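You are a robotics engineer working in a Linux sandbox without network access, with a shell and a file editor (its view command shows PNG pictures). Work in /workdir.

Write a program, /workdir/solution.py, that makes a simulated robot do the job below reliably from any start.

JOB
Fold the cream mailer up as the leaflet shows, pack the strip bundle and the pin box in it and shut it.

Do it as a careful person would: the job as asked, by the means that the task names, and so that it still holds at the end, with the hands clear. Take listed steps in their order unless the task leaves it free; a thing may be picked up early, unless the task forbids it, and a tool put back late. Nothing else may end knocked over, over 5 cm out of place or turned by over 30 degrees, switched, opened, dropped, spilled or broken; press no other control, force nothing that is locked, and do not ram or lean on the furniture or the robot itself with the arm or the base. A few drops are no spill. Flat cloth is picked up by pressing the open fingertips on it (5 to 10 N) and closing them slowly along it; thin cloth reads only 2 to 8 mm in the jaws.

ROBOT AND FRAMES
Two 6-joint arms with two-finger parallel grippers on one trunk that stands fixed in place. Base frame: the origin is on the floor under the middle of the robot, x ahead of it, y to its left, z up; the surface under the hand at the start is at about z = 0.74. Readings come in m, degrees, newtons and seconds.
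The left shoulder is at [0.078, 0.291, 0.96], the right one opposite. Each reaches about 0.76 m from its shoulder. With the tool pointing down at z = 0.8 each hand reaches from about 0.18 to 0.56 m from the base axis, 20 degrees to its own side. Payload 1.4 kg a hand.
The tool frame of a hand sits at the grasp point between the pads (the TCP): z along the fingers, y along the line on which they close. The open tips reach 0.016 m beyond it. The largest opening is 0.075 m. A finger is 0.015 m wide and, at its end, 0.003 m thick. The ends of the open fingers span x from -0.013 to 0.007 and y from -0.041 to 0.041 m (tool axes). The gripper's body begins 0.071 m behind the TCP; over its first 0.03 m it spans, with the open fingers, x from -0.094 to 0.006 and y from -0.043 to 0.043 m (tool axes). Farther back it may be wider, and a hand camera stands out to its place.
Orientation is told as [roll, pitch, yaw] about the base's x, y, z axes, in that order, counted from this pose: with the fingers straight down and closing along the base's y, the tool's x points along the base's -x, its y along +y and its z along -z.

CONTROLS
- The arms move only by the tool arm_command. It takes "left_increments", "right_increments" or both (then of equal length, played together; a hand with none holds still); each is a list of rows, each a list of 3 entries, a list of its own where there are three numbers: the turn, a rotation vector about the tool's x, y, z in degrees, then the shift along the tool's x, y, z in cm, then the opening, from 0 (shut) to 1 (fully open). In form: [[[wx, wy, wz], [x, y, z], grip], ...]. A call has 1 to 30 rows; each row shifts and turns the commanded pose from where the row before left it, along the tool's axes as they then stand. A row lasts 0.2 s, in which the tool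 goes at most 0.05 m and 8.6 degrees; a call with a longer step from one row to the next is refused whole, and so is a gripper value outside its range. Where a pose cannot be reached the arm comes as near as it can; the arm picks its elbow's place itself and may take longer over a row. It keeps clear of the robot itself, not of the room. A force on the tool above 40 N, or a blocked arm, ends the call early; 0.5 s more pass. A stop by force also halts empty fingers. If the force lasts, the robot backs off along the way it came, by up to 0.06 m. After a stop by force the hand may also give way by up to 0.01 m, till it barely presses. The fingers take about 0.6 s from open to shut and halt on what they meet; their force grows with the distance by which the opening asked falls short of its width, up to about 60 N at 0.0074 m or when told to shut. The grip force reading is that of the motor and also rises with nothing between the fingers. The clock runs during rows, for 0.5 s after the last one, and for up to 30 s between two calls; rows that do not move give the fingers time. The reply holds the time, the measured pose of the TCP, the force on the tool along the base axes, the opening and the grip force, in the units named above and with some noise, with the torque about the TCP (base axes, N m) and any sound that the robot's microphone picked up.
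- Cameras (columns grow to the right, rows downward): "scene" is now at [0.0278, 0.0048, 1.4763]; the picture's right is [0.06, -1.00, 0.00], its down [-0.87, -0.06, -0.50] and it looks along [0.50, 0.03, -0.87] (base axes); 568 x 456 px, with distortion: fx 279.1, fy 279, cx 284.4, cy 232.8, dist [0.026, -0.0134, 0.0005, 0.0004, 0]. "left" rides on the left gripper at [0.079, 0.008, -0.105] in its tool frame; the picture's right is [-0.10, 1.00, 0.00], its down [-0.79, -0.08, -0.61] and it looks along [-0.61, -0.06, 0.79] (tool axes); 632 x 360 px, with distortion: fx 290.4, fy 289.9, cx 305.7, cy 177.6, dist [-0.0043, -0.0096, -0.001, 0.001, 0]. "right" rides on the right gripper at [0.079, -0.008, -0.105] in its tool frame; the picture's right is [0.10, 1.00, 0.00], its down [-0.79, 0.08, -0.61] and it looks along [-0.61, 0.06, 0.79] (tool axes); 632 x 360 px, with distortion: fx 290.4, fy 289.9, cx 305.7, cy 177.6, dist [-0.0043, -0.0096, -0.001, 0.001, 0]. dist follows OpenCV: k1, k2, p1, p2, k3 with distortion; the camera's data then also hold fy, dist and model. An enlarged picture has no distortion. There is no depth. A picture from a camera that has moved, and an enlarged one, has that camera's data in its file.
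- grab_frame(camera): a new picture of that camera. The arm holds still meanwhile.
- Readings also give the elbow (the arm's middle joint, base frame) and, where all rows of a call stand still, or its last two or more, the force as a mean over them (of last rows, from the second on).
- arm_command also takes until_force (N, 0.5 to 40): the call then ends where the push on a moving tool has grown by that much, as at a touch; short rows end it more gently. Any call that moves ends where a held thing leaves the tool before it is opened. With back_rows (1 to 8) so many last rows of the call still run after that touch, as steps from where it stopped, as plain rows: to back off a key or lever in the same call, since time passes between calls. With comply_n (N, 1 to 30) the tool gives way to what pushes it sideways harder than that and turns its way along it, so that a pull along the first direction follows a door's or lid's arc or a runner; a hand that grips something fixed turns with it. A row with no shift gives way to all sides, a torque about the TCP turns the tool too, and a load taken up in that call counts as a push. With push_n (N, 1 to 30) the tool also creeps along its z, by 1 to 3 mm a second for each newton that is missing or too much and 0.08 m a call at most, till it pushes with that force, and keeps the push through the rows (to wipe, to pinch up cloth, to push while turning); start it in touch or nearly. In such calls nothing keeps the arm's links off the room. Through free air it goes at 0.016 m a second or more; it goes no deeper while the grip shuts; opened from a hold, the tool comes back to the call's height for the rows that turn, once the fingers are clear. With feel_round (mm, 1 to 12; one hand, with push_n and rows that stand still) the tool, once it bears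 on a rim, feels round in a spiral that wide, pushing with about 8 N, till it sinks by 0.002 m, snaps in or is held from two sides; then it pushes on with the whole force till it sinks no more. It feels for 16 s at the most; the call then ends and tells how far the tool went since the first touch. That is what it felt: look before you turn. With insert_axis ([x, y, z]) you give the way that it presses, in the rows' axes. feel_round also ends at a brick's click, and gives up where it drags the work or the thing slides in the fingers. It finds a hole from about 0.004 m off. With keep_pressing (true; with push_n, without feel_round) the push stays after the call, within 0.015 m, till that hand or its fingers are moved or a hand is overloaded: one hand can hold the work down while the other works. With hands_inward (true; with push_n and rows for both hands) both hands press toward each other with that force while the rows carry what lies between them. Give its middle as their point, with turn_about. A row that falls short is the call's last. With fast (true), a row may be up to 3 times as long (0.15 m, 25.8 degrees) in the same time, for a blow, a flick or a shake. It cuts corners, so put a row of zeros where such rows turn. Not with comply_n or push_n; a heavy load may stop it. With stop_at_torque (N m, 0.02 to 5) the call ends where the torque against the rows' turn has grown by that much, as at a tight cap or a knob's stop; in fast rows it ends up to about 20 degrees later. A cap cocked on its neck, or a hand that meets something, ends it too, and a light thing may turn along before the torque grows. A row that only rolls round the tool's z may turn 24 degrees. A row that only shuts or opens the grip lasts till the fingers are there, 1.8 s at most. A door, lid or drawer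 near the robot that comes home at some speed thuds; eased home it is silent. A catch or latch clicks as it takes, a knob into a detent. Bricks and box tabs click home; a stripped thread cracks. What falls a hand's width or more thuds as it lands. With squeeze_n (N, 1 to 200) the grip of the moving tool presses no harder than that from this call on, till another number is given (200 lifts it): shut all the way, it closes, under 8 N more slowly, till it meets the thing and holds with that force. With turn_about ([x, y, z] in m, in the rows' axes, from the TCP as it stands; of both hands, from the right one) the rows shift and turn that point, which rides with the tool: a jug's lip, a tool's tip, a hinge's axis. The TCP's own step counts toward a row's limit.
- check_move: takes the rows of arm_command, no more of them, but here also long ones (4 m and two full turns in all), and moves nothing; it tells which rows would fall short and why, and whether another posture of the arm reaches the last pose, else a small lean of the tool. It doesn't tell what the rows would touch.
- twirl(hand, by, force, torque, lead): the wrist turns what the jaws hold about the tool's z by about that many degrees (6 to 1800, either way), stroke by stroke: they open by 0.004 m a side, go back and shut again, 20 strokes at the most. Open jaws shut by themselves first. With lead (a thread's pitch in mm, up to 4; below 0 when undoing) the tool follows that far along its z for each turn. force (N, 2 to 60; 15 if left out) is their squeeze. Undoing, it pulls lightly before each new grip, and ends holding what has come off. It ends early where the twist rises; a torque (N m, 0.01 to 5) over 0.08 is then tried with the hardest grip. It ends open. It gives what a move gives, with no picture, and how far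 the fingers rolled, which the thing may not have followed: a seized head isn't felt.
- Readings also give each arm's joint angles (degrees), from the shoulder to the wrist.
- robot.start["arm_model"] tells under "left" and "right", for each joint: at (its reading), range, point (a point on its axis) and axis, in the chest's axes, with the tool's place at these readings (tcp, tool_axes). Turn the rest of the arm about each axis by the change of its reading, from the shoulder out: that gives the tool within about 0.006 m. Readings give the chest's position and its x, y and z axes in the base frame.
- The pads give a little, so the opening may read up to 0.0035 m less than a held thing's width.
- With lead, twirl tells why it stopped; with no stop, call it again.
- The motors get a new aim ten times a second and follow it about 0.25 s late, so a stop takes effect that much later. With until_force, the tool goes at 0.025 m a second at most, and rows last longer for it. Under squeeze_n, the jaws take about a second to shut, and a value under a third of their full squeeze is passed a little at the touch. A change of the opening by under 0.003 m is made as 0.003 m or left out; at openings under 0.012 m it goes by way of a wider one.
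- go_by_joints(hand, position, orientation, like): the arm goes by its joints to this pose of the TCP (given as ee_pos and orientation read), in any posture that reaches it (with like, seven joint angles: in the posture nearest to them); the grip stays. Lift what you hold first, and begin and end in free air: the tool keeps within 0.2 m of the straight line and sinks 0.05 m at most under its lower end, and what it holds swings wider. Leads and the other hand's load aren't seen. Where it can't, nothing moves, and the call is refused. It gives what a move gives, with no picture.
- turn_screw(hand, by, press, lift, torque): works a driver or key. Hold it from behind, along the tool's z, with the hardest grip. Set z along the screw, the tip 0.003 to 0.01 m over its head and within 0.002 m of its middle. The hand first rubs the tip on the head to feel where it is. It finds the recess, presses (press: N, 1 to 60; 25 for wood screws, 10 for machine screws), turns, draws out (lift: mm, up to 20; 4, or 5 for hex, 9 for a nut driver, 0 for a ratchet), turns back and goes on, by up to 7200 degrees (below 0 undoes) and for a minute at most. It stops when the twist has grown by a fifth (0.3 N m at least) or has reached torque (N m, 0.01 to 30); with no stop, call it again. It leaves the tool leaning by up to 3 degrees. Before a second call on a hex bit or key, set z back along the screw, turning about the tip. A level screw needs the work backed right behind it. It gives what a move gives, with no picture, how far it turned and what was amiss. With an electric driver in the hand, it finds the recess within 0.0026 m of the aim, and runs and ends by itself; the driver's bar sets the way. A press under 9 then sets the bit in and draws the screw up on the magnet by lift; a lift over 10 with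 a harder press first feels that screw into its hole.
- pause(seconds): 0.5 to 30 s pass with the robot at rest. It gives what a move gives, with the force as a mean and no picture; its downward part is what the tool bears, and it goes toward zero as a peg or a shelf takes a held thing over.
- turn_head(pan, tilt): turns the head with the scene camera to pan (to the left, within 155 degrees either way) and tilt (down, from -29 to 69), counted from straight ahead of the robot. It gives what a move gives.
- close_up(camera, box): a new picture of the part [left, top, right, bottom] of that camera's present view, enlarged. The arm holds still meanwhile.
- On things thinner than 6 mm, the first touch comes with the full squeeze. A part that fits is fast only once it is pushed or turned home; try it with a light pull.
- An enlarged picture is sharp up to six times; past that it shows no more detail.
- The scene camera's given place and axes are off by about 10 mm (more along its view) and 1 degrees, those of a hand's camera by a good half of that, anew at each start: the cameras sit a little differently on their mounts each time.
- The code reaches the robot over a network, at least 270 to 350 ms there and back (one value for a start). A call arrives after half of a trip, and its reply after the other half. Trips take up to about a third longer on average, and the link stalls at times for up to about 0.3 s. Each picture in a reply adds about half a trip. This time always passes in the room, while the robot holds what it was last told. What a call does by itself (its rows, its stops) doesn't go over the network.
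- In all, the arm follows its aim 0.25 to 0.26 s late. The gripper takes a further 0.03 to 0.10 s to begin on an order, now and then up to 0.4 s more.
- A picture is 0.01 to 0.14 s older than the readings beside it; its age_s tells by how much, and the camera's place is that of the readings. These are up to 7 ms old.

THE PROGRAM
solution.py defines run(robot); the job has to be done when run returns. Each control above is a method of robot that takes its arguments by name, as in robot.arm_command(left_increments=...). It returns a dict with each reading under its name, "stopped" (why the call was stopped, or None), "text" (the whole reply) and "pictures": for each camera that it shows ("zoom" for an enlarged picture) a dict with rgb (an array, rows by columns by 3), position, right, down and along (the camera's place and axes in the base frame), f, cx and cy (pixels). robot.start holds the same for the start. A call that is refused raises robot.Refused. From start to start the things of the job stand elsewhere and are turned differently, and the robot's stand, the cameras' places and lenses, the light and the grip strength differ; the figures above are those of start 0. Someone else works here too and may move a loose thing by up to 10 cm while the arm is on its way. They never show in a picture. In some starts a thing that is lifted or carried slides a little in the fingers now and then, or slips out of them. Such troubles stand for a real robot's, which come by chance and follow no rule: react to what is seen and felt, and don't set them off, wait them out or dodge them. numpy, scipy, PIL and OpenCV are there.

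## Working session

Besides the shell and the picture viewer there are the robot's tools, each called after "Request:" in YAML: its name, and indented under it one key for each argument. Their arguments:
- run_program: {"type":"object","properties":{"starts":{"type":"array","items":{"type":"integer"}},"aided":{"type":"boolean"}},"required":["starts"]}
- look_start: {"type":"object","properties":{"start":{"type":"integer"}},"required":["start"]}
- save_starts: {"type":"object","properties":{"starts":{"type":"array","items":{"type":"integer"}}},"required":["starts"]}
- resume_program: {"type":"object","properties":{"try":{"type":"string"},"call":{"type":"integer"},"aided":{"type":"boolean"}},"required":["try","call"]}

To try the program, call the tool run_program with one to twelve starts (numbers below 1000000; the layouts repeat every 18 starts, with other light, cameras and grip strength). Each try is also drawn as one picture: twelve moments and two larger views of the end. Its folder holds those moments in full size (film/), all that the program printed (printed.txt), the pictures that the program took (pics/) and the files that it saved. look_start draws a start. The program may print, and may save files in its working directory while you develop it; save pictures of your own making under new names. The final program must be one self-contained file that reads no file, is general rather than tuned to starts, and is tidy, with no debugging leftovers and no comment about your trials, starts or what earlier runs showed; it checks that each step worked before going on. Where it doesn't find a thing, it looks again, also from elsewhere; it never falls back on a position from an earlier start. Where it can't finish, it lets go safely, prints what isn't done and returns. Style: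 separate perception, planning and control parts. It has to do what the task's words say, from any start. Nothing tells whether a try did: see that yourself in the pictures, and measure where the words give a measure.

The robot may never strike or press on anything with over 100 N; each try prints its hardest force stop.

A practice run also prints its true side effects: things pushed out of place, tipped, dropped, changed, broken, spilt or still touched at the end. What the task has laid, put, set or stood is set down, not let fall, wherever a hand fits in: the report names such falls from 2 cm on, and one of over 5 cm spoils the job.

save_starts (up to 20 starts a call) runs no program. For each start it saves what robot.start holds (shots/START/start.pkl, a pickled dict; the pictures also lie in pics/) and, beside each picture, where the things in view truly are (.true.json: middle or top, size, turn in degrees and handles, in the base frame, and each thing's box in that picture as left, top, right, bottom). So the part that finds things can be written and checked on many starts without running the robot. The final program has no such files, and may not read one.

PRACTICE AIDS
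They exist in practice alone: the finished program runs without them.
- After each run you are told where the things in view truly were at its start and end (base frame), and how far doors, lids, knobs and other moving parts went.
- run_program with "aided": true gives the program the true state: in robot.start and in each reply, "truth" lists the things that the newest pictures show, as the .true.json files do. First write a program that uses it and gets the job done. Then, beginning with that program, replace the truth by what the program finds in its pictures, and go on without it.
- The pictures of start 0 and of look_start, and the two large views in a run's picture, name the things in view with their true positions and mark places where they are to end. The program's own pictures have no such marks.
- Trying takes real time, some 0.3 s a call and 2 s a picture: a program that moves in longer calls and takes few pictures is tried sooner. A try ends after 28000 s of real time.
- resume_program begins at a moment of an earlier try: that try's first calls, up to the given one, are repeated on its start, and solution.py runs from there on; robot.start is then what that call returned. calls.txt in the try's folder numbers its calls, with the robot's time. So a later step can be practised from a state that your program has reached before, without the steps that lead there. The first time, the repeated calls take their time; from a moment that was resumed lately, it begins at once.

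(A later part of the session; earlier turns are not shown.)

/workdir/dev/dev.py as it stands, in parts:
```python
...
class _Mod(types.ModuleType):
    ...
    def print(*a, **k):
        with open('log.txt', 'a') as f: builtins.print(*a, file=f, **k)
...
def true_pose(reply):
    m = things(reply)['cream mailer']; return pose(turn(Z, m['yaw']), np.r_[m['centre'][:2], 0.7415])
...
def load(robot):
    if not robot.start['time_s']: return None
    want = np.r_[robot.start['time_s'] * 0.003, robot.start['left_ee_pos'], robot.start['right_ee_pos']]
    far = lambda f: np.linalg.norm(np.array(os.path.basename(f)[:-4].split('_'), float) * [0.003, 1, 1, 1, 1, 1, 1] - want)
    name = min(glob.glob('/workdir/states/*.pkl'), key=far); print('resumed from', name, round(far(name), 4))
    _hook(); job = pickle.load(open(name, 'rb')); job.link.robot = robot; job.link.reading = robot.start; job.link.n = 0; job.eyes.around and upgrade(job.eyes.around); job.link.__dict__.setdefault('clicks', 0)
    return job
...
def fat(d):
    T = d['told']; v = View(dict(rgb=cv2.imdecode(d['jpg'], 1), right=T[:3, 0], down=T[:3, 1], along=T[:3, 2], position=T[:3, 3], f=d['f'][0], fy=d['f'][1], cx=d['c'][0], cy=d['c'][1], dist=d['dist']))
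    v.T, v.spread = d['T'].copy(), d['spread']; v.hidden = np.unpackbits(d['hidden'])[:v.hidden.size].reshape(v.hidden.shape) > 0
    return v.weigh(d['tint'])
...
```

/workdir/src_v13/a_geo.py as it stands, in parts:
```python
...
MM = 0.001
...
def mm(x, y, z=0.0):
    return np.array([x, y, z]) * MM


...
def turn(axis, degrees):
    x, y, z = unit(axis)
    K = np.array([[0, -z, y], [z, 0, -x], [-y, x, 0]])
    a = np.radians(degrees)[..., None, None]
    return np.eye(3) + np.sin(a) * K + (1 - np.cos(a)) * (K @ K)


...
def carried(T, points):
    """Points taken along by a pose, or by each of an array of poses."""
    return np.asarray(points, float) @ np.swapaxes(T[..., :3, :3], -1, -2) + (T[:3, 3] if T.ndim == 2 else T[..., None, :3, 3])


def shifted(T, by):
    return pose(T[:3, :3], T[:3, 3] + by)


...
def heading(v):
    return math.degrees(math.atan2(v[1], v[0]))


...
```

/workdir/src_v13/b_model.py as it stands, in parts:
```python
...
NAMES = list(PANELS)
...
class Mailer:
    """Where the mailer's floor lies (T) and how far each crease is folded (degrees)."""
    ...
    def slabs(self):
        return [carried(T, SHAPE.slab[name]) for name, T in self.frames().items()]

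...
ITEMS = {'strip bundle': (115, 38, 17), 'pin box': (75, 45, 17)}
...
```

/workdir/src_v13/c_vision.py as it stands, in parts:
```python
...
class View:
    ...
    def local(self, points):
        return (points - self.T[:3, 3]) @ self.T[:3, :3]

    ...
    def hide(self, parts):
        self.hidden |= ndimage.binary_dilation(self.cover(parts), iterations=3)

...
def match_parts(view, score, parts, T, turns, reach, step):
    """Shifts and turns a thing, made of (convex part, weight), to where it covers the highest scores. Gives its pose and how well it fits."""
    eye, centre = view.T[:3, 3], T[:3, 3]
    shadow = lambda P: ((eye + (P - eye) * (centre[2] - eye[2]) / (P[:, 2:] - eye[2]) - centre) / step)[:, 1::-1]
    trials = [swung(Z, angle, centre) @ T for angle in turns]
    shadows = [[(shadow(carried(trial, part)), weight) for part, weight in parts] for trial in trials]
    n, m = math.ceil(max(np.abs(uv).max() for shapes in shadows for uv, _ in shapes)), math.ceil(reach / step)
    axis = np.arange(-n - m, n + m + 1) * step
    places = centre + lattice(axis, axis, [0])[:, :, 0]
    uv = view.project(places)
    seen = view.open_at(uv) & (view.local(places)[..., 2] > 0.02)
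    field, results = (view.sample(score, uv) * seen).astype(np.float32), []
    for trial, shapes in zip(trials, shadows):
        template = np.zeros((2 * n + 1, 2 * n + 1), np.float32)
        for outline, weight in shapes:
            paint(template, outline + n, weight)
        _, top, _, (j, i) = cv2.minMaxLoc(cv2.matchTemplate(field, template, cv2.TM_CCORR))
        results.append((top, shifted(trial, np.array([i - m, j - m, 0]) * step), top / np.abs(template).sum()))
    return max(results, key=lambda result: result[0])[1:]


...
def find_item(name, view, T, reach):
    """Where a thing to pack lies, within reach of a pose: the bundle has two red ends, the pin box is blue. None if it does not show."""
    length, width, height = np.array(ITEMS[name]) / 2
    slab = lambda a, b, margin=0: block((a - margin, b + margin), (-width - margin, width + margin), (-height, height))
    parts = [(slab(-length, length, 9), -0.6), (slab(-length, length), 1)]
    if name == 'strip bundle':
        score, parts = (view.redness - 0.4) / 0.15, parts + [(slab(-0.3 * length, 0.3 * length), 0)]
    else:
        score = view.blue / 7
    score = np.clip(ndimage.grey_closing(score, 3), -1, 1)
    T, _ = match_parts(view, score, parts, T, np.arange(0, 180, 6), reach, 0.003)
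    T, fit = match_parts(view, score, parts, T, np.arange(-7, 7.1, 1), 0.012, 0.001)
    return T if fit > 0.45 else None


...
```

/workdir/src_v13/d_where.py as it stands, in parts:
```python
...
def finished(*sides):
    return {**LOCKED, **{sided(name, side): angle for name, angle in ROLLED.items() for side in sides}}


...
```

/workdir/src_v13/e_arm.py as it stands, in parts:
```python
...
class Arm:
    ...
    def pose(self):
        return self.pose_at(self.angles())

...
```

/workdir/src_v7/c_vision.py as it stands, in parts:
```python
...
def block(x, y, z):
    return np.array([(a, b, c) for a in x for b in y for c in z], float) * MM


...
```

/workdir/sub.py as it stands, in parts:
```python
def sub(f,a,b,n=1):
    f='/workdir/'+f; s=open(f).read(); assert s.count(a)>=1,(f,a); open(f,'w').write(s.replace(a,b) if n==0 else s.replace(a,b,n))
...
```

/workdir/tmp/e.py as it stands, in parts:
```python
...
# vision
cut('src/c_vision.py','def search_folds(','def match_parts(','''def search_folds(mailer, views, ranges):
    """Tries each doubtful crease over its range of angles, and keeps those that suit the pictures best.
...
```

View /workdir/tmp/a.png

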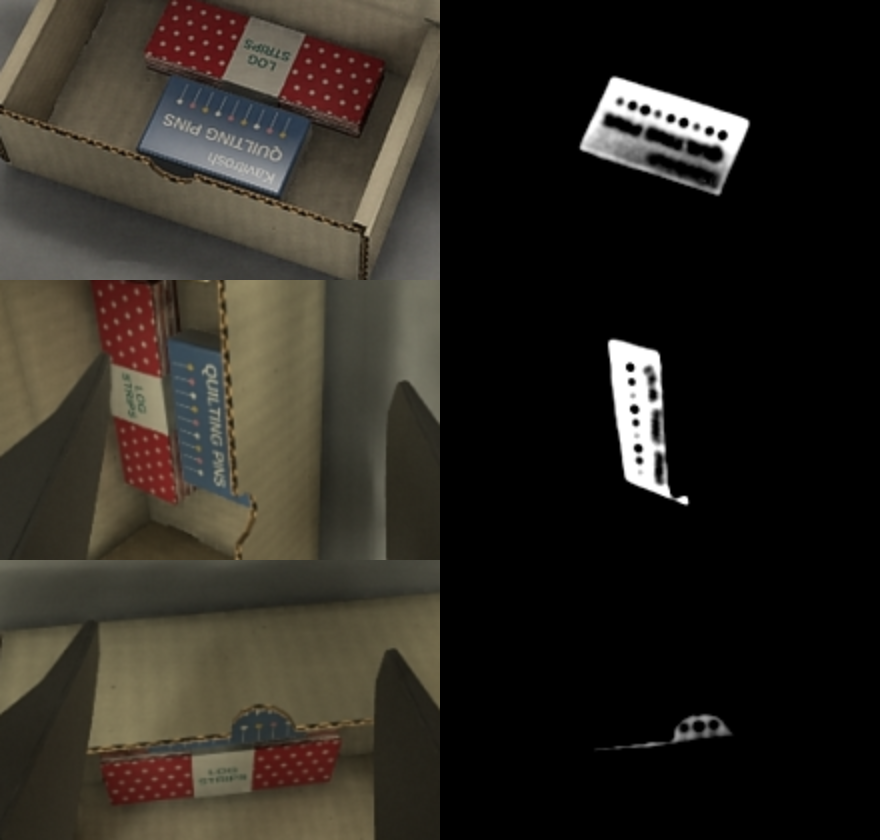

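```bash
cd /workdir && for d in runs/086*; do echo $(grep -h " r pack " $d/log.txt | sed -E 's/.*miss (\[[^]]*\]).* F (\[[^]]*\]).*/\1/') ; done; cat > tmp/fv.py <<'E'
from lib import *
import sys
from multiprocessing import Pool
_mp=match_parts; FIT=[0]
def match_parts(*a):
    r=_mp(*a); FIT[0]=r[1]; return r
import lib; lib.match_parts=match_parts
def one(f):
    name,views,tr,G=pickle.load(open(f,'rb'))
    if name not in tr or G is None or 'cream mailer' not in tr: return
    t=tr[name]; T=G@pose(turn(Z,t['yaw']),t['centre']); v=fat(views[0])
    box=Mailer(G@true_pose({'truth':[dict(x,name=k) for k,x in tr.items()]}),finished(1,-1))
    v.hide([slab for panel, slab in zip(NAMES, box.slabs()) if panel in ('front', 'outer+', 'outer-')])
    R=find_item(name,v,shifted(T,mm(8,-6)),.06); good=FIT[0]; err=R is not None and (round(np.linalg.norm(R[:2,3]-T[:2,3])/MM),round(abs((heading(R[:3,0])-heading(T[:3,0])+90)%180-90)))
    l,w,h=np.array(ITEMS[name])/2+6; v.hide([carried(T,block((-l,l),(-w,w),(-h,h)))]); find_item(name,v,T,.4)
    return f[5:-4],name[:3],'hand' if v.size[0]>600 else 'head','in' if np.linalg.norm(T[:2,3]-box.T[:2,3])<.07 else 'out',good,FIT[0],err
R=[r for r in Pool(2).map(one,[f for f in sorted(glob.glob('runs/08[26]*/find_*.pkl')) if not('086_start45' in f and int(f[-7:-4])>240)]) if r]
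for key in sorted({r[1:4] for r in R}):
    S=[r for r in R if r[1:4]==key]; E=np.array([r[6] for r in S if r[6]]).reshape(-1,2)
    print(key,len(S),'fit',np.sort([r[4] for r in S])[:4].round(2),'false',np.sort([r[5] for r in S])[-3:].round(2),'err',E.mean(0).round(1),E.max(0,initial=0))
E
OMP_NUM_THREADS=1 python3 tmp/fv.py
python3 - <<'E'
from sub import *
sub('src/c_vision.py',"""    score = np.clip(ndimage.grey_closing(score, 3), -1, 1)
""","""    lettering = 1 + 2 * round(0.0035 * view.f[0] / np.linalg.norm(view.local(T[:3, 3])))
    score = np.clip(ndimage.grey_closing(score, max(3, lettering)), -1, 1)
""")
sub('src/c_vision.py',"""        results.append((top, shifted(trial, np.array([i - m, j - m, 0]) * step), top / np.abs(template).sum()))""","""        shown = np.sum(np.abs(template) * np.maximum(seen[i:i + 2 * n + 1, j:j + 2 * n + 1], 0.4))
        results.append((top, shifted(trial, np.array([i - m, j - m, 0]) * step), top / shown))""")
E
OMP_NUM_THREADS=1 python3 tmp/fv.py
```

```text
[-2.7 -1. -2.3] [ 4.5 6. 15.1]
[-3.9 -3.2 -2. ] [ 5.1 4.3 15.6]
[-2.4 -2.9 -3.5] [ 5.5 3.2 11. ]
[-3.3 -1.9 -1.3] [-1.4 -2. -2. ]
[-5.2 -3. -2.2] [ 1.4 2.7 12.9]
[-2.9 -2. -2.6] [ 2.2 2.6 11.3]
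[-1.8 -0.6 0.5] [ 1.8 4. 10.5]
[-2.6 -0.6 0.3] [ 4.8 5.6 16.4]
[-0.2 0.7 3.7] [ 4.7 3. 12.9]
[-0.8 -2. -0.7] [ 4.6 4.5 17. ]
('pin', 'hand', 'in') 3 fit [0.1  0.52 0.55] false [0.02 0.06 0.14] err [1.5 1. ] [2 1]
('pin', 'hand', 'out') 16 fit [0.53 0.53 0.6  0.63] false [0.15 0.15 0.15] err [6.1 1.2] [11  4]
('pin', 'head', 'in') 18 fit [0.23 0.34 0.47 0.48] false [0.16 0.16 0.16] err [2.8 1.1] [8 8]
('pin', 'head', 'out') 15 fit [0.87 0.87 0.87 0.88] false [0.15 0.16 0.18] err [3.  0.7] [4 2]
('str', 'hand', 'out') 19 fit [0.46 0.5  0.5  0.51] false [0.21 0.22 0.23] err [7.4 0.8] [14  3]
('str', 'head', 'in') 15 fit [0.65 0.66 0.67 0.67] false [0.17 0.17 0.23] err [2.1 1.6] [4 4]
('str', 'head', 'out') 17 fit [0.7  0.71 0.73 0.73] false [0.19 0.19 0.19] err [3.3 0.8] [6 4]
('pin', 'hand', 'in') 3 fit [0.21 0.72 0.74] false [0.03 0.12 0.3 ] err [1.5 1. ] [2 1]
('pin', 'hand', 'out') 16 fit [0.72 0.73 0.77 0.78] false [0.29 0.3  0.31] err [6.1 1.2] [11  4]
('pin', 'head', 'in') 18 fit [0.47 0.52 0.62 0.68] false [0.3  0.3  0.31] err [2.7 1. ] [8 8]
('pin', 'head', 'out') 15 fit [0.88 0.88 0.88 0.88] false [0.3  0.31 0.34] err [3.  0.7] [4 2]
('str', 'hand', 'out') 19 fit [0.65 0.69 0.69 0.69] false [0.39 0.4  0.41] err [7.5 0.7] [14  3]
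('str', 'head', 'in') 15 fit [0.66 0.67 0.67 0.67] false [0.34 0.34 0.44] err [2.  1.6] [4 4]
('str', 'head', 'out') 17 fit [0.7  0.71 0.74 0.74] false [0.37 0.37 0.37] err [3.4 0.8] [6 4]
```

```bash
cd /workdir && python3 - <<'E'
from sub import *
sub('src/c_vision.py',"""        shown = np.sum(np.abs(template) * np.maximum(seen[i:i + 2 * n + 1, j:j + 2 * n + 1], 0.4))
        results.append((top, shifted(trial, np.array([i - m, j - m, 0]) * step), top / shown))""","""        patch = np.s_[i:i + 2 * n + 1, j:j + 2 * n + 1]
        fit = min(np.sum(weights * field[patch]) / np.sum(np.abs(weights) * np.maximum(seen[patch], 0.4)) for weights in (template, template > 0))
        results.append((top, shifted(trial, np.array([i - m, j - m, 0]) * step), fit))""")
E
OMP_NUM_THREADS=1 python3 tmp/fv.py; awk '/^--- 2/,/^--- 3/' runs/086_start52/log.txt | sed -E 's/\] \[[-0-9. ]+\] F/] F/; s/ +/ /g' | grep -v lay_blan | cut -c1-110 | head -24;  awk '/^--- 10/,/^--- 11/' runs/086_start52/log.txt | cut -c1-130 | head -12
```

```text
('pin', 'hand', 'in') 3 fit [-0.03  0.6   0.74] false [-0.23 -0.17 -0.01] err [1.5 1. ] [2 1]
('pin', 'hand', 'out') 16 fit [0.69 0.71 0.73 0.75] false [-0.01 -0.   -0.  ] err [6.1 1.2] [11  4]
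('pin', 'head', 'in') 18 fit [0.36 0.43 0.51 0.62] false [-0. -0. -0.] err [2.8 1.1] [8 8]
('pin', 'head', 'out') 15 fit [0.83 0.84 0.84 0.84] false [-0. -0. -0.] err [3.  0.7] [4 2]
('str', 'hand', 'out') 19 fit [0.56 0.58 0.61 0.61] false [-0.01 -0.01 -0.01] err [7.5 0.7] [14  3]
('str', 'head', 'in') 15 fit [0.48 0.49 0.5  0.5 ] false [-0.   -0.    0.44] err [2.  1.6] [4 4]
('str', 'head', 'out') 17 fit [0.56 0.57 0.6  0.6 ] false [-0.01 -0.   -0.  ] err [3.4 0.8] [6 4]
--- 2 slide the blank within reach t=43
 place [0.39, 0.207, -20.929] 15 strain 11
 25 look l 268/288 84/95 moved 3 err [ 0. -0.4 1.7] | 
 29 look l 224/233 86/98 moved 17 err [ 0.2 -1.8 0.1] | 
 32 look l 253/269 95/100 moved 2 err [ 0. -0.2 -0.4] | 
 36 look l 231/241 78/81 moved 9 err [ 0.6 -1.7 2.1] | 
 39 look l 237/252 97/99 moved 3 err [ 0.5 -0. 0.5] | 
 43 look l 220/231 82/85 moved 11 err [ 0.9 -0.5 0.9] | 
 46 look l 234/246 96/100 moved 2 err [0.9 0.3 0. ] | 
 50 look l 232/242 83/86 moved 10 err [ 1. -1.6 0.6] | 
 53 look l 237/246 93/97 moved 1 err [ 0.9 -1.1 0.1] | 
 57 look l 225/237 88/90 moved 11 err [-0. -1.2 -0.4] | 
 60 look l 237/248 91/93 moved 1 err [-0.2 -1.1 -0. ] | 
 64 look l 229/238 84/88 moved 10 err [ 0.3 -0.6 0.6] | 
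 67 look l 242/251 98/102 moved 1 err [ 0.1 -0.1 -0.1] | 
 71 look l 225/236 89/90 moved 11 err [ 0.3 -2. 0. ] | 
 74 look l 235/243 89/97 moved 3 err [ 0.3 0.5 -0.2] | 
 78 look l 224/235 85/87 moved 12 err [ 0.5 -1. -0.5] | 
 81 look l 242/250 91/95 moved 2 err [ 0.6 -0.3 0.7] | 
 85 look l 227/236 85/89 moved 9 err [ 0.9 -1.7 -0.4] | 
 88 look l 230/240 87/92 moved 2 err [1. 0.1 0.4] | 
 92 look l 225/235 86/88 moved 9 err [ 0.9 -1.3 0.8] | 
 95 look l 235/247 96/99 moved 1 err [ 0.9 -0.7 0.3] | 
 99 look l 226/236 82/86 moved 8 err [ 0. -1.3 0.9] | 
--- 10 pack the strip bundle  t=668
322  find strip bundle 1 (array([ 0.4 , -0.11, 28.  ]), (3, 2, 0, 2))
     place [0.39, 0.168, -97.229] 1 strain 0
324  look - 271/324 moved 4 err [0.6 3.3 1. ]  | 
328  find strip bundle 1 (array([ 0.39, -0.11, 25.  ]), (-3, -4, 0, -1))
   # 331 stopped in row 4 (right hand): the held thing left the tool; the commanded pose is now the measured one
pack the strip bundle: the right hand does not hold the strip bundle
TROUBLE the right hand does not hold the strip bundle ['attempt:2014', 'pack:1914', 'pick_up:1896', 'gripped:1585']
     lid=1 wing+=1 | [0.394, 0.161, 0.741] -97.0 t0 [0.0302, 0.0013]
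338  look - 331/381 moved 3 err [0.7 4.6 1.1]  | 
339  find strip bundle 1 (array([   0.4 ,   -0.11, -159.  ]), (3, 2, 0, -1))
341  find strip bundle 1 (array([   0.39,   -0.12, -158.  ]), (-5, -4, 0, 0))
```

```bash
cd /workdir; ls; wc src/*
```

```text
__pycache__
brief.sh
ck.sh
dev
last.sh
lib.py
mk.sh
pic.py
pics
runs
seg.sh
shots
solution.py
src
src_v10
src_v11
src_v12
src_v13
src_v7
src_v8
src_v9
start0
states
states_old
sub.py
tmp
tools.py
   157    605   4396 src/a_geo.py
   149    973   6922 src/b_model.py
   375   2901  20796 src/c_vision.py
   110    720   5338 src/d_plan.py
   208   1743  10991 src/d_steps.py
   176   1245   9779 src/d_where.py
   239   1511  13082 src/e_arm.py
    91    633   5569 src/f_eyes.py
   542   2986  28319 src/g_job.py
  2047  13317 105192 total
```

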